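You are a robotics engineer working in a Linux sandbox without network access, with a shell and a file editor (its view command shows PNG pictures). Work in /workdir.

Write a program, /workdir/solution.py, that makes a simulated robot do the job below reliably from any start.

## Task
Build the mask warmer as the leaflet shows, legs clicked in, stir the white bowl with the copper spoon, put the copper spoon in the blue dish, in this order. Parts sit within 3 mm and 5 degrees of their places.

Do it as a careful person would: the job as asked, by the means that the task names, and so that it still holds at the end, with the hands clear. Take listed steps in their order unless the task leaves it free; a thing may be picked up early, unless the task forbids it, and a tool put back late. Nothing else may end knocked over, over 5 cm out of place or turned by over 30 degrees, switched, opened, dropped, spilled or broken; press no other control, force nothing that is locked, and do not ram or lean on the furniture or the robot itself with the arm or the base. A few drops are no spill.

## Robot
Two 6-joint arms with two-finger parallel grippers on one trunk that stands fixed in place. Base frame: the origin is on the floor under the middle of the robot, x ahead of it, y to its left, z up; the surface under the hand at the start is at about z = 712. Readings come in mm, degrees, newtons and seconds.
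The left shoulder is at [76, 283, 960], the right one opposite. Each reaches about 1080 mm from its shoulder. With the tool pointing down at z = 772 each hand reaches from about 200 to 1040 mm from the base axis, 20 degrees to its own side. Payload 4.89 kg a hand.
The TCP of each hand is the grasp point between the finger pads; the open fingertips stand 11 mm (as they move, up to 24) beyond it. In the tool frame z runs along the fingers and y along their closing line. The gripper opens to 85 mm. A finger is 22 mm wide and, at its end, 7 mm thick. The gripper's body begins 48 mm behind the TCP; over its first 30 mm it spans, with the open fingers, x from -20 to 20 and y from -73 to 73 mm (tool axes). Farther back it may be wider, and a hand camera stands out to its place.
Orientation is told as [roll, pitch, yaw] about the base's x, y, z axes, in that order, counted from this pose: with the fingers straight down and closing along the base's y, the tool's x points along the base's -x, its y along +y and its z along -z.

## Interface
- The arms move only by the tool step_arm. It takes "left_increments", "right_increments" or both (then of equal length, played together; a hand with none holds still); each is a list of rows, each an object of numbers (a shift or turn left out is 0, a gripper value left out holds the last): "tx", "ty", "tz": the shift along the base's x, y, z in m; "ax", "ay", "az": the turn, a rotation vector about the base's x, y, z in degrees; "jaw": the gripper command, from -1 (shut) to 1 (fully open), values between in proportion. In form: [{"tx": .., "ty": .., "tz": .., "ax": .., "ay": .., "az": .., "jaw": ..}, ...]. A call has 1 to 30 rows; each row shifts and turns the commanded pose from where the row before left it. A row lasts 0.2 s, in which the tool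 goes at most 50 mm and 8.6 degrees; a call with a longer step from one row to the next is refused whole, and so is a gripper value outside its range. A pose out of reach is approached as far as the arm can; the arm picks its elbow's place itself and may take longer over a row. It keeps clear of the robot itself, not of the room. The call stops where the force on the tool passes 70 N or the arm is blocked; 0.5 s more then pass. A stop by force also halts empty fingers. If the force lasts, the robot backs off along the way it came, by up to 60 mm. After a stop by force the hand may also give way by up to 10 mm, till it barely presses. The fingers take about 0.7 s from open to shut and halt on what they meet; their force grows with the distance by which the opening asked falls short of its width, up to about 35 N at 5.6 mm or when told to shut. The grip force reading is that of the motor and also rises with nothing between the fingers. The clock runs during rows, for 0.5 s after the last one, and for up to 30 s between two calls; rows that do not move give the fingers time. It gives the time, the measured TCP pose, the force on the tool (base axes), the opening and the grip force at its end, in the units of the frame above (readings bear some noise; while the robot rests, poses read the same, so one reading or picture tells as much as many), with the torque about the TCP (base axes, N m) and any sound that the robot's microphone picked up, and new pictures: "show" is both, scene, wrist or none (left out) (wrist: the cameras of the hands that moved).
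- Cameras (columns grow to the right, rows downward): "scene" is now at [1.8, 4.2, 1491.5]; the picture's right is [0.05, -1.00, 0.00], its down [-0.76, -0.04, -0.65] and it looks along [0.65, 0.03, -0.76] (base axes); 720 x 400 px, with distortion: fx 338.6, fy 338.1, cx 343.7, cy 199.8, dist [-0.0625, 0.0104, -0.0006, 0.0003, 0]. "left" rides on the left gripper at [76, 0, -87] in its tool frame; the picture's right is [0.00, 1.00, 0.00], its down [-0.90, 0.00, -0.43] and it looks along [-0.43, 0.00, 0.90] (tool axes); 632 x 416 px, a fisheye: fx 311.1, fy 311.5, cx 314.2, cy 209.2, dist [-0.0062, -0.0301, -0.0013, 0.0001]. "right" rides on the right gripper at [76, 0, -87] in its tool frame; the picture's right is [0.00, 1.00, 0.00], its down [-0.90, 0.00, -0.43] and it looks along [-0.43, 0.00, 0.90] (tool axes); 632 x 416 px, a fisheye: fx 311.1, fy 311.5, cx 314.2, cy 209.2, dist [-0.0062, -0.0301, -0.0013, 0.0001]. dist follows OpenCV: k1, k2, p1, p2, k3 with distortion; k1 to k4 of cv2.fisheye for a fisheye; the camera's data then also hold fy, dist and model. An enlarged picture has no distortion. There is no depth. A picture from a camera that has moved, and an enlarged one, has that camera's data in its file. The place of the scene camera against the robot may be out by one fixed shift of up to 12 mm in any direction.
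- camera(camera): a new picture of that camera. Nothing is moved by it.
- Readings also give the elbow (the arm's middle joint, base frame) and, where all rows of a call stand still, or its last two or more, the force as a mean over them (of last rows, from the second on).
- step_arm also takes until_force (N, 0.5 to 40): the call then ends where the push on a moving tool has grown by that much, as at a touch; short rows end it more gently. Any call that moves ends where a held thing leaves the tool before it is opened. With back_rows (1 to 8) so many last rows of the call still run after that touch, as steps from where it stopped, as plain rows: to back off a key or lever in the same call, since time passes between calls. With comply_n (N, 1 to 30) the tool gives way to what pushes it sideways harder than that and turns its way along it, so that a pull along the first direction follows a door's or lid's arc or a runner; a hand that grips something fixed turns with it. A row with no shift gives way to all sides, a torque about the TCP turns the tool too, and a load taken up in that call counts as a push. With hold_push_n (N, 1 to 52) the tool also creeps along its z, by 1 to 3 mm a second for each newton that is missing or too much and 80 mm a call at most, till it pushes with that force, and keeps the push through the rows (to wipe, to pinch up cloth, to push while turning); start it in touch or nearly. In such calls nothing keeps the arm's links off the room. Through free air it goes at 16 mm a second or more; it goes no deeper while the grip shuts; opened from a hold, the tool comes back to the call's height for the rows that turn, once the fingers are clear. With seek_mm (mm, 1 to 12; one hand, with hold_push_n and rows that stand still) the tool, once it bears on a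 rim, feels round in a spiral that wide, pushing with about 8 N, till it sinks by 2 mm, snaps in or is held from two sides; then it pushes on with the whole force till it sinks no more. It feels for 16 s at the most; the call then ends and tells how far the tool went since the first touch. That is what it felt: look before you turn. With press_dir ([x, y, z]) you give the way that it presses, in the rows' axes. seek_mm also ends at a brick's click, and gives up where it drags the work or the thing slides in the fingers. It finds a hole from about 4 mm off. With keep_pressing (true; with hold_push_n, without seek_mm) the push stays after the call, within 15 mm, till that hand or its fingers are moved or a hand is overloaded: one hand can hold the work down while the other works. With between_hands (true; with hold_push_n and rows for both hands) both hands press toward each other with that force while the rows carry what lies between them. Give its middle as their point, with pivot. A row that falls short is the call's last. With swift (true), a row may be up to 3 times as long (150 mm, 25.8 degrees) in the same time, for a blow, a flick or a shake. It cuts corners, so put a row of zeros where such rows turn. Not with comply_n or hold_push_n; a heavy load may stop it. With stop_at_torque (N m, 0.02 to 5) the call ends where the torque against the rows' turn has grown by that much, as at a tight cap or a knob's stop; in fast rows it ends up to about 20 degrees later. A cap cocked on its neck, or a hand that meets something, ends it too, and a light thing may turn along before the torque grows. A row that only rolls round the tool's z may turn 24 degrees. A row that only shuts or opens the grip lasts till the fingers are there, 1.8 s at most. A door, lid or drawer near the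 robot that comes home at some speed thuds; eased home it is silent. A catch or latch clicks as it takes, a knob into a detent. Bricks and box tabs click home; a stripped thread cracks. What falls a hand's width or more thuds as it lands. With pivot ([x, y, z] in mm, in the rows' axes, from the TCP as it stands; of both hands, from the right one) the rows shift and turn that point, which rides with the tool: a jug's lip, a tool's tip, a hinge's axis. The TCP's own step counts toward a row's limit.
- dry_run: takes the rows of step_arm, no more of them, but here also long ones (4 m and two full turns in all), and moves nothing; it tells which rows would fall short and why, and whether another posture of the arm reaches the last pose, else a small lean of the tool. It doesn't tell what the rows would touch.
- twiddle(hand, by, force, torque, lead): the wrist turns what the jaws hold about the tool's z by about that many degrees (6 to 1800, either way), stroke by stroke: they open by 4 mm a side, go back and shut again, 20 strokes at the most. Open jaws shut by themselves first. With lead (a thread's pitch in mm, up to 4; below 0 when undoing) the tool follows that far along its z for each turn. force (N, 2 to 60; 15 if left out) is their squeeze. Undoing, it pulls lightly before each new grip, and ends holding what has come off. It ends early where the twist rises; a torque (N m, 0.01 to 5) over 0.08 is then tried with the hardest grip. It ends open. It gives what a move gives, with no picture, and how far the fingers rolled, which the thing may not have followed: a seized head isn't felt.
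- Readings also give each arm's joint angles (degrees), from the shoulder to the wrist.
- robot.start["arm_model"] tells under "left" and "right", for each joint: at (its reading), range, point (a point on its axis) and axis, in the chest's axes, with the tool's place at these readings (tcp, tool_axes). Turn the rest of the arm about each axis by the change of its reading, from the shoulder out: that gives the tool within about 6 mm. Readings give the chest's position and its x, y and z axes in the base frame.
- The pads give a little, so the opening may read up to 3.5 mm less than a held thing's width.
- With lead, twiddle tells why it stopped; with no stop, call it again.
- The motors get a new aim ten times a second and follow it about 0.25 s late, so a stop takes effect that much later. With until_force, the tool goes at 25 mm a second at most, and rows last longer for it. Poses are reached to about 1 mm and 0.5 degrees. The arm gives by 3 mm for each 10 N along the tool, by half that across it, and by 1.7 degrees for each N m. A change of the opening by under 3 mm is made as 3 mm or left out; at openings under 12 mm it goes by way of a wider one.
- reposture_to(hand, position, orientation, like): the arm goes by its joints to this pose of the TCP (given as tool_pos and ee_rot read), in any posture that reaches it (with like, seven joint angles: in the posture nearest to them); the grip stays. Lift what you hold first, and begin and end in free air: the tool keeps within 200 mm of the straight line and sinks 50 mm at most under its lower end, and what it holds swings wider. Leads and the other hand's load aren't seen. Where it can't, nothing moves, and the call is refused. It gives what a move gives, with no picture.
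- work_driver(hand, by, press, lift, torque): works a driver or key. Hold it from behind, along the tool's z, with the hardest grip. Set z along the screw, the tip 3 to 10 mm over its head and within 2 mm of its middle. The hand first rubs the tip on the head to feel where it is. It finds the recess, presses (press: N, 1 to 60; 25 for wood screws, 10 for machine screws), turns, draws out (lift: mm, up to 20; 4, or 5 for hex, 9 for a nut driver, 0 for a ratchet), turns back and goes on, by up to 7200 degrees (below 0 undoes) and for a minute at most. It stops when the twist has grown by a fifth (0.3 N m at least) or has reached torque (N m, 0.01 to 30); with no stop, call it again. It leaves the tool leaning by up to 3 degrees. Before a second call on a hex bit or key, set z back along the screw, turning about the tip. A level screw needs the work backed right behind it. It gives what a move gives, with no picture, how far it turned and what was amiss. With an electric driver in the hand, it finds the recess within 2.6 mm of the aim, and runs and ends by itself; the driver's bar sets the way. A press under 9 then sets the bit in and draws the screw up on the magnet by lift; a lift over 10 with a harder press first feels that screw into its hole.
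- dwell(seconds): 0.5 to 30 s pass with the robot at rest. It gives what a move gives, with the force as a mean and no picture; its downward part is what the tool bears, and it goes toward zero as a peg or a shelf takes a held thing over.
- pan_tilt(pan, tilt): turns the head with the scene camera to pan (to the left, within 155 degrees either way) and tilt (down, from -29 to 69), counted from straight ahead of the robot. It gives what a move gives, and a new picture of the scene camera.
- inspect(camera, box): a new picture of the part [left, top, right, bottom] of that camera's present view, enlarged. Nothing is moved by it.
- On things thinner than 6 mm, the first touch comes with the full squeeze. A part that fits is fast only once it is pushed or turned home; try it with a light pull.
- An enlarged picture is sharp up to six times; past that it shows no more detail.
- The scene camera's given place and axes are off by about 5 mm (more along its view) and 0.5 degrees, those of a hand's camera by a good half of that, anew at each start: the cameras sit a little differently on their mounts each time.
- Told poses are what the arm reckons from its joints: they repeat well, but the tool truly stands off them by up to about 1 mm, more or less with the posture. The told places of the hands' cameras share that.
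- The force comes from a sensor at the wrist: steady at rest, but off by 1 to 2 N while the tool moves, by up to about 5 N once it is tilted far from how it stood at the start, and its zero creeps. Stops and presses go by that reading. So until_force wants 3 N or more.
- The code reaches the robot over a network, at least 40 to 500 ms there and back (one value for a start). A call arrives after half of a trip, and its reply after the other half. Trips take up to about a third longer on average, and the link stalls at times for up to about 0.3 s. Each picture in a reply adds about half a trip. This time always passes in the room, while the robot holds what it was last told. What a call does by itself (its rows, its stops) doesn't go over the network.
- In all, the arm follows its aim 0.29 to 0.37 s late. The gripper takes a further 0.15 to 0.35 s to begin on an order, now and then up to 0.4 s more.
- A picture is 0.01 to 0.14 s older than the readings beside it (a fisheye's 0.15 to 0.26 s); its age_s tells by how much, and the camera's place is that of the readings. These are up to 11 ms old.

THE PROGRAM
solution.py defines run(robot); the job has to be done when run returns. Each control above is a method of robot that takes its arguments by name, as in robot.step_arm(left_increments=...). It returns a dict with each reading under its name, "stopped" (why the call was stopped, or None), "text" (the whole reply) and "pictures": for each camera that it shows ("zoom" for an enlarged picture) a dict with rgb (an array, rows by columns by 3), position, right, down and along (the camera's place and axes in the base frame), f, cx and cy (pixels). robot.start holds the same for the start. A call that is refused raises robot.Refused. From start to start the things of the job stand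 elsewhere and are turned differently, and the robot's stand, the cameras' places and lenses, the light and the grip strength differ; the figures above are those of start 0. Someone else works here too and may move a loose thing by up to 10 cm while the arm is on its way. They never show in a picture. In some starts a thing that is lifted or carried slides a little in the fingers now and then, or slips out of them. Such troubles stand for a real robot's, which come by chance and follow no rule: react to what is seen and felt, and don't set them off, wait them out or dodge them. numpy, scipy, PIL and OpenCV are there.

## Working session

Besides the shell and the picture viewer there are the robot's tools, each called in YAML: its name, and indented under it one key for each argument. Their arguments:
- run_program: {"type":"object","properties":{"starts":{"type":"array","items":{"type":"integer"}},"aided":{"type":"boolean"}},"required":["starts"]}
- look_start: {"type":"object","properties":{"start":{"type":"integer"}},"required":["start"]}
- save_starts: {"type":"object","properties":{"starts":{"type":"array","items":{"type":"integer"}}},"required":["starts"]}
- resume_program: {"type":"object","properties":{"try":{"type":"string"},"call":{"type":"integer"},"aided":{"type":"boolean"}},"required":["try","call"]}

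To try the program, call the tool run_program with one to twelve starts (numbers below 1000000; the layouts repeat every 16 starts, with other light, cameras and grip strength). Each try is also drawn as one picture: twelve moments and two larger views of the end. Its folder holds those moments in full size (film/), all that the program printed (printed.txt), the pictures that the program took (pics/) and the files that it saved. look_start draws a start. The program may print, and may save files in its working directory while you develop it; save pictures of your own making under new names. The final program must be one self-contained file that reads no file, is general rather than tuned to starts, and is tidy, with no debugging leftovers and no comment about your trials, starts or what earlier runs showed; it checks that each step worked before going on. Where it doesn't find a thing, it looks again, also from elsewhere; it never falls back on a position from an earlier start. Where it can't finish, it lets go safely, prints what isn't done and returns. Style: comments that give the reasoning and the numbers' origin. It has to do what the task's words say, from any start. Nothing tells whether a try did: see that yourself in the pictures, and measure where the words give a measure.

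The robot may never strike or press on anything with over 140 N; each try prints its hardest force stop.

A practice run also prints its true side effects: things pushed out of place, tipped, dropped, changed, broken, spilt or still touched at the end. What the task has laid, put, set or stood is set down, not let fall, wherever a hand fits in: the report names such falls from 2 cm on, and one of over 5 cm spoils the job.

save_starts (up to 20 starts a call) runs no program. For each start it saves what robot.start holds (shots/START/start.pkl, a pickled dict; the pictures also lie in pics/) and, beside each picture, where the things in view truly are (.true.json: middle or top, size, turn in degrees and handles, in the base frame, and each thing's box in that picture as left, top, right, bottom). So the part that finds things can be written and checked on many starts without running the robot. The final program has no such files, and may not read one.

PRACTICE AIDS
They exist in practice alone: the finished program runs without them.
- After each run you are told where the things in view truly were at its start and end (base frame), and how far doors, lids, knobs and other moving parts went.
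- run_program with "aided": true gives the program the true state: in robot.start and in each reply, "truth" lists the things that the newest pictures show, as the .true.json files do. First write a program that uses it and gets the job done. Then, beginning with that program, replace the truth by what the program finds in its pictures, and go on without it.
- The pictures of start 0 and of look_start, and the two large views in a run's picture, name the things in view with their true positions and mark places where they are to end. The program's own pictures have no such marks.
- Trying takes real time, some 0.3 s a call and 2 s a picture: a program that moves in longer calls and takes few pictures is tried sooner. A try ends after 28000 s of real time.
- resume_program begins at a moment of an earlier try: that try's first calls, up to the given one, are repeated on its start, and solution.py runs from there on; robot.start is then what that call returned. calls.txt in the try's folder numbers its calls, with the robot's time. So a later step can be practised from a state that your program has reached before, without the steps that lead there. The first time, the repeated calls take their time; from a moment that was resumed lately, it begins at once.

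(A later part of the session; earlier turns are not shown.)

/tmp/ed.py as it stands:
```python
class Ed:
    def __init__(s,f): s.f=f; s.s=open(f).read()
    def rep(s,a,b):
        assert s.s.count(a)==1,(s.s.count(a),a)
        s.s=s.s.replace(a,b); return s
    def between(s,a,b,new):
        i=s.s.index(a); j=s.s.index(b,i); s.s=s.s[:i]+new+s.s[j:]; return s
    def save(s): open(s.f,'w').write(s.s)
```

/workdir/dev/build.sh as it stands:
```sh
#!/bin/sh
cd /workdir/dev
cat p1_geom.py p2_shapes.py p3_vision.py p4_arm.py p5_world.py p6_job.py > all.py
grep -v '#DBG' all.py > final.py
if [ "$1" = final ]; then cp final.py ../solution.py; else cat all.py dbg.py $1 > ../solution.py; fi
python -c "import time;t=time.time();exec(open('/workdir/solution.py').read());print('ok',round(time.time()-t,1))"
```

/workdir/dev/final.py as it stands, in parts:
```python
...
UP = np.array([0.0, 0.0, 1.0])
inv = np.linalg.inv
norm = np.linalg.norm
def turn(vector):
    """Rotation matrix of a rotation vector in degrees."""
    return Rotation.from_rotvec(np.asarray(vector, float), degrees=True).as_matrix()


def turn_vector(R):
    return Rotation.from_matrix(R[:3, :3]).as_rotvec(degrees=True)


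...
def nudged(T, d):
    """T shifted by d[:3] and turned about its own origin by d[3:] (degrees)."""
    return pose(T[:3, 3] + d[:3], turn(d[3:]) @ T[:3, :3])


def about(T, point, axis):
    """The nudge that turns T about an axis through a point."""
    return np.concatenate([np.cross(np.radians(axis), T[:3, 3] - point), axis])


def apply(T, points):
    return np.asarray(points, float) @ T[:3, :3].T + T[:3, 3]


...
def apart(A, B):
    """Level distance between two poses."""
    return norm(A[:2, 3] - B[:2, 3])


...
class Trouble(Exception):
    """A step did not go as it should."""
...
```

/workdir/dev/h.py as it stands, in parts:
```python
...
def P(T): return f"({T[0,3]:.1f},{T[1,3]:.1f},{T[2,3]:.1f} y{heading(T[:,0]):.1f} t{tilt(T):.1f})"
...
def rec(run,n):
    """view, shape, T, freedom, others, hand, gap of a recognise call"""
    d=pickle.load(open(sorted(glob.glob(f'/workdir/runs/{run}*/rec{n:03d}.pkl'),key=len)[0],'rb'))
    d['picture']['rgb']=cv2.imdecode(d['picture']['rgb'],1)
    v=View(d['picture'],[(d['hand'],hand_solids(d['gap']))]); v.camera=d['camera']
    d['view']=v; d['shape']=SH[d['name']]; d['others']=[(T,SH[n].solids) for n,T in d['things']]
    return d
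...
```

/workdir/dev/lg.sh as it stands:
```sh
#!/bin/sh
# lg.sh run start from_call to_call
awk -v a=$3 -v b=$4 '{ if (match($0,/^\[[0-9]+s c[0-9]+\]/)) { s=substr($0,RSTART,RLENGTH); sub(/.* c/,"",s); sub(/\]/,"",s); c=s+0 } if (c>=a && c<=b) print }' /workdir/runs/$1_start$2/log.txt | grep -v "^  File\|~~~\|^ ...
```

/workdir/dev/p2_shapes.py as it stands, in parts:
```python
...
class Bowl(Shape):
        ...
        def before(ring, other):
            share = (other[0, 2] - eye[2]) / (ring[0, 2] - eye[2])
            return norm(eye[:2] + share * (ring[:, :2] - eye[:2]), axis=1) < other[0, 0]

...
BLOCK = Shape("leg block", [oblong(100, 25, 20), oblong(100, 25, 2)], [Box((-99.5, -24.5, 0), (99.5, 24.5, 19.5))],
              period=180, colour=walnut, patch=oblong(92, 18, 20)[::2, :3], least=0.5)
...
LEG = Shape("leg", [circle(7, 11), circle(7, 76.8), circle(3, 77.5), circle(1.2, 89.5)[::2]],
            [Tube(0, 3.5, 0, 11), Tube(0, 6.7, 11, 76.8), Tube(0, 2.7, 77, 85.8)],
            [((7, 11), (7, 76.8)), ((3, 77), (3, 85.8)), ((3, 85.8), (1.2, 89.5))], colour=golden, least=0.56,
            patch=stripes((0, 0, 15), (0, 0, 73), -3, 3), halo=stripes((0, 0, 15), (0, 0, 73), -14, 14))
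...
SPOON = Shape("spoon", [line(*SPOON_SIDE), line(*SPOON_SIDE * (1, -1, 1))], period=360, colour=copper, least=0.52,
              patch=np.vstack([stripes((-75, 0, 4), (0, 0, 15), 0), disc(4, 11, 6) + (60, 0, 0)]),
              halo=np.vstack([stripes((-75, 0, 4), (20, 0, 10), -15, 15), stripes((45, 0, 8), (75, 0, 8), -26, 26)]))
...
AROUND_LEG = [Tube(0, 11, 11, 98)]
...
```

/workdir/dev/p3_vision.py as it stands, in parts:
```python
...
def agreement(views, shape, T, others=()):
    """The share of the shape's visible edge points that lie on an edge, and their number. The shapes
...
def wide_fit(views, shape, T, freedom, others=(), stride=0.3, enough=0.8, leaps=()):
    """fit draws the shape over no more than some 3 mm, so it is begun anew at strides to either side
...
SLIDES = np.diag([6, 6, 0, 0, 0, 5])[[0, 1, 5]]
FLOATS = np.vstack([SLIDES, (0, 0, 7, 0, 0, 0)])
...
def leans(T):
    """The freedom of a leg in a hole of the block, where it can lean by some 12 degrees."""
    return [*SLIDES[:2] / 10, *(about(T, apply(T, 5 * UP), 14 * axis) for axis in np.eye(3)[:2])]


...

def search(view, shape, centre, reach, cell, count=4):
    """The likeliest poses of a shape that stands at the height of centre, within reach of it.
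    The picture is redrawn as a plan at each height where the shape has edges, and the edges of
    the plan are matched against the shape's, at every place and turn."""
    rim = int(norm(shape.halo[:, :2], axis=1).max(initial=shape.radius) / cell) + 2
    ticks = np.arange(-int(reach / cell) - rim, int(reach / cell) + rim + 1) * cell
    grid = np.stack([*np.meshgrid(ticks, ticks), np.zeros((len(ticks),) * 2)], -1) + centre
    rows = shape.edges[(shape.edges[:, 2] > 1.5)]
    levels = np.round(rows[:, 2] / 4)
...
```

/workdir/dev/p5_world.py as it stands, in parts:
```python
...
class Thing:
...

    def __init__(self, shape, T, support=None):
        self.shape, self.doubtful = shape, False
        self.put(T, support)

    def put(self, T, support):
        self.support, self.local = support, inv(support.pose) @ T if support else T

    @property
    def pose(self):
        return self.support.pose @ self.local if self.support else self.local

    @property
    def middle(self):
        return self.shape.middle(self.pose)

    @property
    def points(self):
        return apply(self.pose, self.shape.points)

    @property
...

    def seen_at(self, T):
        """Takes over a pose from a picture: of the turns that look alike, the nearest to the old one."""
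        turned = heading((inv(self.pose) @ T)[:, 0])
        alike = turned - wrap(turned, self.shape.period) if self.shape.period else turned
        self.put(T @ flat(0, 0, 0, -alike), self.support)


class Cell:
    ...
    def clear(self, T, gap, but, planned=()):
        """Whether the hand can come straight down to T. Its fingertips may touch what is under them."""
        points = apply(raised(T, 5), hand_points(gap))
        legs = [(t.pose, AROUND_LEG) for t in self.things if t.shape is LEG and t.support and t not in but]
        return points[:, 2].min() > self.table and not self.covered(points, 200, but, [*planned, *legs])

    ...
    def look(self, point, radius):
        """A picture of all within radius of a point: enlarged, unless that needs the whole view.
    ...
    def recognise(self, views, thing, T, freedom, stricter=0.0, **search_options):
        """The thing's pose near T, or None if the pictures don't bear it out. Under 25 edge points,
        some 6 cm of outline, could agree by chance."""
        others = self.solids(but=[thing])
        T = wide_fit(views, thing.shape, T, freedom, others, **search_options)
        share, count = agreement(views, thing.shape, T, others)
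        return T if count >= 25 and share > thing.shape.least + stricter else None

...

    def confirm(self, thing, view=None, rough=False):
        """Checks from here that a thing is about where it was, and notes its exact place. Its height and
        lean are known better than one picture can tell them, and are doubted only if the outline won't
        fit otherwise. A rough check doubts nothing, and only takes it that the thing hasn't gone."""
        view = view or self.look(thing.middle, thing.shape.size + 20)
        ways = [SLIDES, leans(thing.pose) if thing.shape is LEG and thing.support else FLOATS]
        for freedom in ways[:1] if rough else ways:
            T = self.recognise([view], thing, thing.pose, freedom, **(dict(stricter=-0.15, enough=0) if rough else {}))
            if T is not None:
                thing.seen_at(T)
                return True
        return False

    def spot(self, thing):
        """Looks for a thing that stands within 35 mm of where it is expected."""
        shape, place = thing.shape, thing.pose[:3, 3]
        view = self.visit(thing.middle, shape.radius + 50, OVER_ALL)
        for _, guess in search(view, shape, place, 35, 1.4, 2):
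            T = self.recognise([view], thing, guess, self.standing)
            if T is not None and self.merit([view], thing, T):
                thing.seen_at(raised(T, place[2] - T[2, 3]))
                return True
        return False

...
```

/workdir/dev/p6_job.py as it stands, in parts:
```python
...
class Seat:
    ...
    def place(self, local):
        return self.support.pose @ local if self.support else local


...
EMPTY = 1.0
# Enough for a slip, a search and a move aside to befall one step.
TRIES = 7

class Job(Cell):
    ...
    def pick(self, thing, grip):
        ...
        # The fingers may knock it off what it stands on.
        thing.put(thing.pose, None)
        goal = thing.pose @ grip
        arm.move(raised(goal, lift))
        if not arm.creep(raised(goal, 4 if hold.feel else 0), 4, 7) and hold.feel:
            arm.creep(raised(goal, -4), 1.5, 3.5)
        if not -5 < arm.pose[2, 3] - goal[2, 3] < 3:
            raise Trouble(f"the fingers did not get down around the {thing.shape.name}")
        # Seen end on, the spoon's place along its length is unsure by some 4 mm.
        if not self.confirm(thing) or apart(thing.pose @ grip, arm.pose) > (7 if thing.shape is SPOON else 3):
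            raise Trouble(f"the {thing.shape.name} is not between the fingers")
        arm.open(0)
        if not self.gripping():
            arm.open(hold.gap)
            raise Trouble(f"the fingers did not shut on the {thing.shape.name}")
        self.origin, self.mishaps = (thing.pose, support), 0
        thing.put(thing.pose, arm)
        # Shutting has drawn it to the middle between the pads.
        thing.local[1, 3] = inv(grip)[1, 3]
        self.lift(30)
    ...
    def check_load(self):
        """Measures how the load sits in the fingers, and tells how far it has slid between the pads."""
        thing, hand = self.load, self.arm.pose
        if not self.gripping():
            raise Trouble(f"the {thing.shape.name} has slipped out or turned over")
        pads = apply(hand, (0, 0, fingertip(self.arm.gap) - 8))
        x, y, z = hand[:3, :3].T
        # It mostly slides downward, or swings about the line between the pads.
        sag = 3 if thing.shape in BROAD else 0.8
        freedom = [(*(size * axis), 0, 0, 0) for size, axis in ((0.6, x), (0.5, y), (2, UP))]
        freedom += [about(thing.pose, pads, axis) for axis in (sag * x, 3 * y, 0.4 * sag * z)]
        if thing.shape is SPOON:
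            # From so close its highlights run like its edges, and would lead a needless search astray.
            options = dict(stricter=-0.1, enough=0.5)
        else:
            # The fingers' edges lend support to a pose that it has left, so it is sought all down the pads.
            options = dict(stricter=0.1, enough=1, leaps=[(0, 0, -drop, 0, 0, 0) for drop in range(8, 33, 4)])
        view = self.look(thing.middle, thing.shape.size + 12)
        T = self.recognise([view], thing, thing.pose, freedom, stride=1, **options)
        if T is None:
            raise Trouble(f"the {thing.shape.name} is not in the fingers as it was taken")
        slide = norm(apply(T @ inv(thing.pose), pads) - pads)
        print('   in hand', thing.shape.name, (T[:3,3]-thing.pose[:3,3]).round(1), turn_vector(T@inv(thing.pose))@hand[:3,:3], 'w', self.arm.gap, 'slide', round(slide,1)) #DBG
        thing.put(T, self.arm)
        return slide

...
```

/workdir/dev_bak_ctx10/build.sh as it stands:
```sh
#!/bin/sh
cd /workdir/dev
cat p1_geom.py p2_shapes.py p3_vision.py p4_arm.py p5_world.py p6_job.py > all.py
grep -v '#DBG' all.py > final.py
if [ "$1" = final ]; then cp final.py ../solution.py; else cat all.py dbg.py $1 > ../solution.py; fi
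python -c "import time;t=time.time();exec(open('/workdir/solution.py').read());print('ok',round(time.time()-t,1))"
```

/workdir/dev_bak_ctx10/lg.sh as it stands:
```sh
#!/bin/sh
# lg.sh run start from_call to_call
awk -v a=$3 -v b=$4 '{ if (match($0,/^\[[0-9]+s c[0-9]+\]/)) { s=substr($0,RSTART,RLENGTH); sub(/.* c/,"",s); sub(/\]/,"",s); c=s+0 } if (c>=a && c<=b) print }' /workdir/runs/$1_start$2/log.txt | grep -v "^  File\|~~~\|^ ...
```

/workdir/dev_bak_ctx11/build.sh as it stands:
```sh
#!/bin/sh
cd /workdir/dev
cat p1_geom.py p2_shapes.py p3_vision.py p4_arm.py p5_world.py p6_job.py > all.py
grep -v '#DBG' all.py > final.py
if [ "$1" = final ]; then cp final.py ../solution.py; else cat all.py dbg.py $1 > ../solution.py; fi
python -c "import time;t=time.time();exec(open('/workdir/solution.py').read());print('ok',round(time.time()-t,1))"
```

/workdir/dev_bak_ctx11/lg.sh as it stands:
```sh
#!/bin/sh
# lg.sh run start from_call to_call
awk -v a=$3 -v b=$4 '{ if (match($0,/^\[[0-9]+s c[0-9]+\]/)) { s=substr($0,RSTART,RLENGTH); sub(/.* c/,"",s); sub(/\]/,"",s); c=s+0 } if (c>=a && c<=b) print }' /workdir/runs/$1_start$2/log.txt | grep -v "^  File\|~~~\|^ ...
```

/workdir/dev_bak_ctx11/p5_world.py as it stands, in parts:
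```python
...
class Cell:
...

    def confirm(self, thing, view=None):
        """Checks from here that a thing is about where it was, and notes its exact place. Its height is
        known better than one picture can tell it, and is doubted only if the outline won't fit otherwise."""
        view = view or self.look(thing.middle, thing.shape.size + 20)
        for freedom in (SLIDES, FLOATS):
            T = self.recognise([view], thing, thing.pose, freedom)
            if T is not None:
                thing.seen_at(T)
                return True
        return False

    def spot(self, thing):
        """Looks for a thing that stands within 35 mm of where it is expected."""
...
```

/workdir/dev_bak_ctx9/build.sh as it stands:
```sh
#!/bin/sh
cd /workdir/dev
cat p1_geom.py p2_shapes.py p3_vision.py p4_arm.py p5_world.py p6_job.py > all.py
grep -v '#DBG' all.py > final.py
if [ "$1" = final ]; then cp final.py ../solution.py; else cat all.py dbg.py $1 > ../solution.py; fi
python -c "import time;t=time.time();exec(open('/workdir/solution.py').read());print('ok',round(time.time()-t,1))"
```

```bash
cd /workdir/dev; python - <<'E'
from ed import Ed
Ed('p5_world.py').rep('''        legs = [(t.pose, AROUND_LEG) for t in self.things if t.shape is LEG and t.support and t not in but]
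''','''        legs = [(t.pose, AROUND_LEG) for t in self.things if t.in_block and t not in but]
''').rep('''    def seen_at(self, T):''','''    @property
    def in_block(self):
        return isinstance(self.support, Thing) and self.support.shape is BLOCK

    def seen_at(self, T):''').between('''    def confirm(self, thing, view=None''','''    def spot(''','''    def confirm(self, thing, view=None):
        """Checks from here that a thing is about where it was, and notes its exact place. Its height and lean
        are known better than one picture can tell them, and are doubted only if the outline won't fit otherwise."""
        view = view or self.look(thing.middle, thing.shape.size + 20)
        for freedom in (SLIDES, leans(thing.pose) if thing.in_block else FLOATS):
            T = self.recognise([view], thing, thing.pose, freedom)
            if T is not None:
                thing.seen_at(T)
                return True
        return False

''').save()
Ed('p6_job.py').rep('''        # Seen end on, the spoon's place along its length is unsure by some 4 mm.
        if not self.confirm(thing) or apart(thing.pose @ grip, arm.pose) > (7 if thing.shape is SPOON else 3):
            raise Trouble(f"the {thing.shape.name} is not between the fingers")
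''','''        # From so close the edges of shiny things are poor, but a rough match tells that it is still there.
        # Seen end on, the spoon's place along its length is unsure by some 4 mm.
        view = self.look(thing.middle, thing.shape.size + 20)
        T = self.recognise([view], thing, thing.pose, SLIDES, stricter=-0.15, enough=0)
        if T is None or apart(T @ grip, arm.pose) > (7 if thing.shape is SPOON else 3):
            raise Trouble(f"the {thing.shape.name} is not between the fingers")
        thing.seen_at(T)
''').rep('''            # The fingers' edges lend support to a pose that it has left, so it is sought all down the pads.
            options = dict(stricter=0.1, enough=1, leaps=[(0, 0, -drop, 0, 0, 0) for drop in range(8, 33, 4)])
''','''            # The fingers' edges lend support to a pose that it has left, so it is sought all along the pads.
            options = dict(stricter=0.1, enough=1, leaps=[(0, 0, rise, 0, 0, 0) for rise in range(-32, 33, 4)])
''').rep('''        slide = norm(apply(T @ inv(thing.pose), pads) - pads)
''','''        if thing.shape is LEG and self.origin[1]:
            T = steadied(thing.pose, T, view)
        slide = norm(apply(T @ inv(thing.pose), pads) - pads)
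''').rep("TRIES = 7","TRIES = 10").rep("# Enough for a slip, a search and a move aside to befall one step.","# Enough for a few slips, searches and moves aside to befall one step.").save()
Ed('p3_vision.py').rep('''def search(view''','''def steadied(before, seen, view):
    """The pose of a leg in the fingers. One picture tells the direction of its foot well, but its distance
    only to 4 mm. So unless it has slid or swung by more, it is put on that line of sight at the height and
    lean it had before. Measured against the holes, the outline shows the foot 0.7 mm too far from the camera."""
    old, new = (apply(T, 11 * UP) for T in (before, seen))
    if abs(new - old)[2] > 4 or norm(turn_vector(seen @ inv(before))) > 4:
        return seen
    sight = new - view.camera[:3, 3]
    return pose((new - old - sight * ((new - old)[2] / sight[2] + 0.7 / norm(sight[:2]))) * (1, 1, 0)) @ before


def search(view''').save()
E
cat mkstage.py; cat stage.py | head -30
```

```text
# mkstage.py run recN table "mount" first_step "extra code"
exec(open('h.py').read())
run,n,table,mount,first,extra=sys.argv[1:7]
d=rec(run,int(n)); items=[(a,T.round(4).tolist()) for a,T in d['things']]+[(d['name'],d['F'].round(4).tolist())]
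s0=pickle.load(open('/workdir/shots/0/start.pkl','rb'))
open('stage.py','w').write(f'''

def _run(robot):
    robot.start=dict(robot.start,pictures=dict(left=robot.camera(camera="left")["pictures"]["left"],scene=robot.camera(camera="scene")["pictures"]["scene"]))
    job=Job(robot); job.table={table}; job.mount_error=np.array({mount}); job.calibrated=True
    items={items}
    def get(shape): return [Thing(shape,pose(np.array(T)[:3,3],Rotation.from_matrix(np.array(T)[:3,:3]).as_matrix())) for a,T in items if a==shape.name]
    job.things=sum([get(s) for s in (BASE, BLOCK, DISH, BOWL, PLATE, CUP, CANDLE, SPOON, LEG)],[])
    base, block, dish, bowl, plate, cup, candle, spoon, *legs = job.things
    job.ground=[t.points[:,:2] for t in job.things]
    for t,s in [(cup,base),(candle,cup),(plate,base),(bowl,plate)]:
        if apart(t.pose,s.pose)<8: t.put(t.pose,s)
    for t in legs: t.put(t.pose,base if apart(t.pose,base.pose)<80 else block)
    {extra}
    steps=job.steps()[{first}:]
    while steps and job.attempt(*steps[0]): steps.pop(0)
    job.attempt("take the hand away", job.withdraw)
    print("Not done: " + "; ".join(task for task, _ in steps) + "." if steps else "The job is done.")
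''')


def _run(robot):
    robot.start=dict(robot.start,pictures=dict(left=robot.camera(camera="left")["pictures"]["left"],scene=robot.camera(camera="scene")["pictures"]["scene"]))
    job=Job(robot); job.table=711.9; job.mount_error=np.array([-0.4,-2.8,-1.6,0.2,-0.1,0.1]); job.calibrated=True
    items=[('base', [[0.7058, -0.7084, 0.0, 769.0108], [0.7084, 0.7058, 0.0, 66.857], [0.0, 0.0, 1.0, 711.9], [0.0, 0.0, 0.0, 1.0]]), ('leg block', [[0.4607, -0.8876, 0.0, 878.3126], [0.8876, 0.4607, 0.0, 333.963], [0.0, 0.0, 1.0, 711.9], [0.0, 0.0, 0.0, 1.0]]), ('dish', [[-0.6907, -0.7232, 0.0, 455.0], [0.7232, -0.6907, 0.0, -105.0], [0.0, 0.0, 1.0, 711.9], [0.0, 0.0, 0.0, 1.0]]), ('bowl', [[1.0, 0.0, 0.0, 672.0], [0.0, 1.0, 0.0, -108.0], [0.0, 0.0, 1.0, 711.9], [0.0, 0.0, 0.0, 1.0]]), ('plate', [[0.6846, -0.7289, 0.0, 950.0], [0.7289, 0.6846, 0.0, 192.5], [0.0, 0.0, 1.0, 711.9], [0.0, 0.0, 0.0, 1.0]]), ('cup', [[1.0, -0.0018, 0.0, 768.448], [0.0018, 1.0, 0.0, 67.1056], [0.0, 0.0, 1.0, 718.9], [0.0, 0.0, 0.0, 1.0]]), ('candle', [[0.9655, -0.2606, 0.0, 768.432], [0.2606, 0.9655, 0.0, 66.4492], [0.0, 0.0, 1.0, 722.9], [0.0, 0.0, 0.0, 1.0]]), ('spoon', [[-0.3337, 0.9427, 0.0, 668.6911], [-0.9427, -0.3337, 0.0, 204.0366], [0.0, 0.0, 1.0, 711.9], [0.0, 0.0, 0.0, 1.0]]), ('leg', [[0.7058, -0.7084, 0.0, 842.5498], [0.7084, 0.7058, 0.0, 66.9903], [0.0, 0.0, 1.0, 721.4], [0.0, 0.0, 0.0, 1.0]]), ('leg', [[0.7058, -0.7084, 0.0, 769.1441], [0.7084, 0.7058, 0.0, -6.6819], [0.0, 0.0, 1.0, 721.4], [0.0, 0.0, 0.0, 1.0]]), ('leg', [[0.7058, -0.7084, 0.0, 768.8775], [0.7084, 0.7058, 0.0, 140.396], [0.0, 0.0, 1.0, 721.4], [0.0, 0.0, 0.0, 1.0]]), ('leg', [[0.4607, -0.8876, 0.0016, 913.588], [0.8876, 0.4607, 0.0059, 400.645], [-0.006, -0.0012, 1.0, 751.1738], [0.0, 0.0, 0.0, 1.0]])]
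    def get(shape): return [Thing(shape,pose(np.array(T)[:3,3],Rotation.from_matrix(np.array(T)[:3,:3]).as_matrix())) for a,T in items if a==shape.name]
    job.things=sum([get(s) for s in (BASE, BLOCK, DISH, BOWL, PLATE, CUP, CANDLE, SPOON, LEG)],[])
    base, block, dish, bowl, plate, cup, candle, spoon, *legs = job.things
    job.ground=[t.points[:,:2] for t in job.things]
    for t,s in [(cup,base),(candle,cup),(plate,base),(bowl,plate)]:
        if apart(t.pose,s.pose)<8: t.put(t.pose,s)
    for t in legs: t.put(t.pose,base if apart(t.pose,base.pose)<80 else block)
    leg=legs[-1]; job.hold=HOLDS[LEG]; job.origin=(raised(leg.pose,-30),block); leg.put(leg.pose,job.arm); leg.doubtful=True; job.travel(nudged(job.arm.pose,np.array([-300,-330,-20,8,-8,0]))); job.arm.open(24); job.arm.play([{}]*5); job.arm.open(0); job.recover()
    steps=job.steps()[7:8]
    while steps and job.attempt(*steps[0]): steps.pop(0)
    job.attempt("take the hand away", job.withdraw)
    print("Not done: " + "; ".join(task for task, _ in steps) + "." if steps else "The job is done.")
```

```bash
cd /workdir/dev; ./lg.sh 059 142 0 30 | grep "calibrate ((\|feel"; ./lg.sh 059 146 0 30 | grep "calibrate ((\|feel"; M=$(./lg.sh 059 142 0 30 | grep "calibrate ((" | sed 's/.*(\[\(.*\)\]), .*/[\1]/'); echo $M; python mkstage.py 059_start142 49 711.6 "$M" 7:8][0 "pass"; ./build.sh stage.py; tail -3 stage.py | head -1; grep "steps=" stage.py
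```

```text
[48s c15] feel_table 711.6
[66s c21] calibrate (([ 1.1, 0.4, -0.7, -0.1, 0.1, -0. ]), '(803.7,-39.6,711.6 y45.2 t0.0)')
[48s c15] feel_table 712.4
[67s c21] calibrate (([ 1.2, 1.9, -3.1, -0.2, 0.1, -0.1]), '(661.5,-110.8,712.4 y45.1 t0.0)')
[ 1.1, 0.4, -0.7, -0.1, 0.1, -0. ]
ok 0.4
    while steps and job.attempt(*steps[0]): steps.pop(0)
    steps=job.steps()[7:8][0:]
```

resume_program:
  try: "059_start142"
  call: 177

```text
start 142: the program ran to its end; ended at 452 s after 29 calls; force stops 0; side effects: none; picture: runs/060_start142/film.png
truly, at the start (base frame, mm): red candle cup middle [606.0, 62.0, 727.0], turned 113.0 degrees; beeswax candle middle [457.0, -58.0, 732.0], turned 109.0 degrees; warming plate middle [994.0, 86.0, 721.0], turned 139.0 degrees; white bowl middle [657.0, -145.0, 744.0], turned -30.0 degrees; brass leg middle [894.0, 324.0, 765.0], turned -22.0 degrees; brass leg middle [875.0, 278.0, 765.0], turned -22.0 degrees; brass leg middle [857.0, 231.0, 765.0], turned -22.0 degrees; brass leg middle [838.0, 185.0, 765.0], turned -22.0 degrees; copper spoon middle [704.0, 61.0, 720.0], turned 46.0 degrees; blue dish top [553.0, -244.0, 715.0], turned -41.0 degrees; blue dish middle [553.0, -244.0, 719.0], turned -41.0 degrees; honey tin middle [418.0, -312.0, 722.0], turned -135.0 degrees; wrapped shea bar middle [482.0, -368.0, 722.0], turned -127.0 degrees; warmer base middle [803.0, -40.0, 722.0], turned -135.0 degrees; flat oil bottle middle [547.0, -424.0, 721.0], turned -55.0 degrees; leaflet middle [898.0, -267.0, 845.0], turned -138.0 degrees
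truly, at the end (base frame, mm): red candle cup middle [802.0, -40.0, 734.0], turned 98.0 degrees; beeswax candle middle [802.0, -41.0, 743.0], turned 125.0 degrees; warming plate middle [994.0, 86.0, 721.0], turned 139.0 degrees; white bowl middle [657.0, -145.0, 744.0], turned -30.0 degrees; brass leg middle [729.0, -40.0, 766.0], turned -64.0 degrees; brass leg middle [803.0, 34.0, 766.0], turned -31.0 degrees; brass leg middle [803.0, -113.0, 766.0], turned -46.0 degrees; brass leg middle [876.0, -40.0, 766.0], turned -30.0 degrees; copper spoon middle [679.0, 88.0, 720.0], turned -1.0 degrees; blue dish top [553.0, -244.0, 715.0], turned -41.0 degrees; pink gift box left side middle [374.0, -640.0, 713.0], turned to 0.0 degrees (shut 90.0, open 0.0); pink gift box middle [295.0, -562.0, 713.0], turned 135.0 degrees; pink gift box left back ear middle [306.0, -707.0, 713.0], turned to 0.0 degrees (shut 90.0, open 0.0); pink gift box back wall middle [228.0, -629.0, 713.0], turned to -0.0 degrees (shut 90.0, open 0.0)
truly, parts that move: pink gift box left side turns from 90 (shut) to 0 (open) degrees: 0 at the start, 0 to 0 on the way, 0 at the end; pink gift box left back ear turns from 90 (shut) to 0 (open) degrees: 0 at the start, 0 to 0 on the way, 0 at the end; pink gift box back wall turns from 90 (shut) to 0 (open) degrees: -0 at the start, -0 to -0 on the way, -0 at the end; pink gift box right front ear turns from 90 (shut) to 0 (open) degrees: -0 at the start, -0 to -0 on the way, -0 at the end; pink gift box inner wall turns from 90 (shut) to 0 (open) degrees: 0 at the start, 0 to 0 on the way, 0 at the end
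cpu 6 [] | The job is done.
```

```bash
cd /workdir/dev; ./lg.sh 060 142 0 40 180; cat > t36.py <<'E'
from h import *
for n in (50,):
    d=rec('059_start142',n); v=d['view']; T0=d['T']
    F=wide_fit([v],LEG,T0,leans(T0),d['others']); print(P(F),agreement([v],LEG,F,d['others']))
    # the same picture, with the expected pose leaning wrongly in all directions
    c=apply(F,5*UP)
    for t in (6,9,12):
        res=[]
        for a in range(0,360,30):
            T=nudged(F,about(F,c,t*turn(a*UP)[:,0]))
            S=wide_fit([v],LEG,T,SLIDES,d['others']); s=agreement([v],LEG,S,d['others'])[0]
            G=wide_fit([v],LEG,T,leans(T),d['others']); res.append((round(float(s),2),round(float(agreement([v],LEG,G,d['others'])[0]),2)))
        print(t,res)
E
python t36.py
```

```text
[395s c6] #1 spot leg block ok (866.1,254.5,711.6 y68.6 t0.0) d=[1.2 1.5 0. ] r=[ 0. 0. -0.2] ag=0.97/229 col=1.00
[395s c7] #2 confirm leg NO (895.4,325.4,720.6 y68.4 t0.0) d=[0.9 0.7 0. ] r=[0. 0. 0.] ag=0.25/131 col=0.21
[395s c7] #3 confirm leg ok (895.4,323.4,720.6 y68.1 t13.3) d=[ 0.9 -1.3 0. ] r=[-13.3 0.4 0.2] ag=0.92/129 col=1.00
[395s c7] pick ('leg', '(895.4,323.4,720.6 y68.4 t13.3)', ([ 7., 730., 1.]), [[0.0, 0.0, -1.0], [0.0, 0.0, 66.4]], 'camx', np.float64(-0.5))
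[404s c10] #4 confirm leg ok (895.3,322.6,720.6 y67.6 t13.3) d=[-0.1 -0.8 0. ] r=[ 0. 0. -0.8] ag=0.94/128 col=0.97
[410s c12] creep (False, ([-0.4, 0. , -0.1]), [0.7, -0.3, 0.7], '')
[410s c13] #5 pick leg ok (895.2,322.9,720.6 y66.9 t13.3) d=[-0.1 0.2 0. ] r=[ 0. -0. -1.5] ag=0.73/129 col=0.84
[412s c14] [895.5, 338.0, 785.3] w 14.0 g 37.0 F [0.7, -0.4, 0.6] []
[415s c16] #6 check_load leg ok (895.1,323.1,751.5 y68.3 t13.5) d=[-0.3 0.2 0.6] r=[-0.3 -0.1 0. ] ag=0.91/74 col=0.75
 in hand leg [-0.6 0.4 0. ] [0. 0. 0.] w 14.0 slide 0.7
[415s c16] bring [-25. 704. -5.]
[424s c18] #7 confirm base ok (803.7,-39.8,711.6 y45.3 t0.0) d=[-0.6 0. 0. ] r=[0. 0. 0.] ag=0.90/148 col=0.98
[424s c19] #8 check_load leg ok (730.5,-41.3,778.2 y30.7 t0.5) d=[ 0.1 -0.4 1.4] r=[-0.5 -0.1 0. ] ag=0.87/75 col=0.77
 in hand leg [ 0.2 -0.4 0. ] [ 0. -0. 0.] w 14.0 slide 0.4
[427s c20] line_up [ 0.3 0.1 15.9]
[431s c21] creep (True, ([ 0.4, -0.1, 2.2]), [1.9, -0.4, 0.5], '(731.1,-40.1,720.3 y30.2 t0.4)')
[433s c22] [730.7, -40.4, 786.5] w 14.0 g 36.7 F [-0.1, 0.2, 10.3] []
[434s c23] [731.6, -40.6, 775.7] w 14.0 g 36.7 F [1.5, -0.6, 17.9] ['heard: snap']
The job is done.
(894.8,322.5,720.6 y68.2 t13.7) (np.float64(0.8837209302325582), 129)
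6 [(0.43, 0.81), (0.47, 0.89), (0.3, 0.91), (0.84, 0.91), (0.59, 0.86), (0.58, 0.86), (0.65, 0.85), (0.64, 0.83), (0.69, 0.88), (0.77, 0.85), (0.82, 0.91), (0.5, 0.88)]
9 [(0.27, 0.9), (0.28, 0.88), (0.24, 0.59), (0.61, 0.9), (0.52, 0.84), (0.54, 0.84), (0.59, 0.83), (0.24, 0.88), (0.28, 0.87), (0.36, 0.88), (0.53, 0.64), (0.4, 0.9)]
12 [(0.24, 0.9), (0.3, 0.88), (0.25, 0.91), (0.59, 0.89), (0.53, 0.86), (0.5, 0.85), (0.33, 0.84), (0.22, 0.63), (0.26, 0.68), (0.27, 0.85), (0.66, 0.59), (0.4, 0.59)]
```

```bash
cd /workdir/dev; ./build.sh
```

```text
ok 0.3
```

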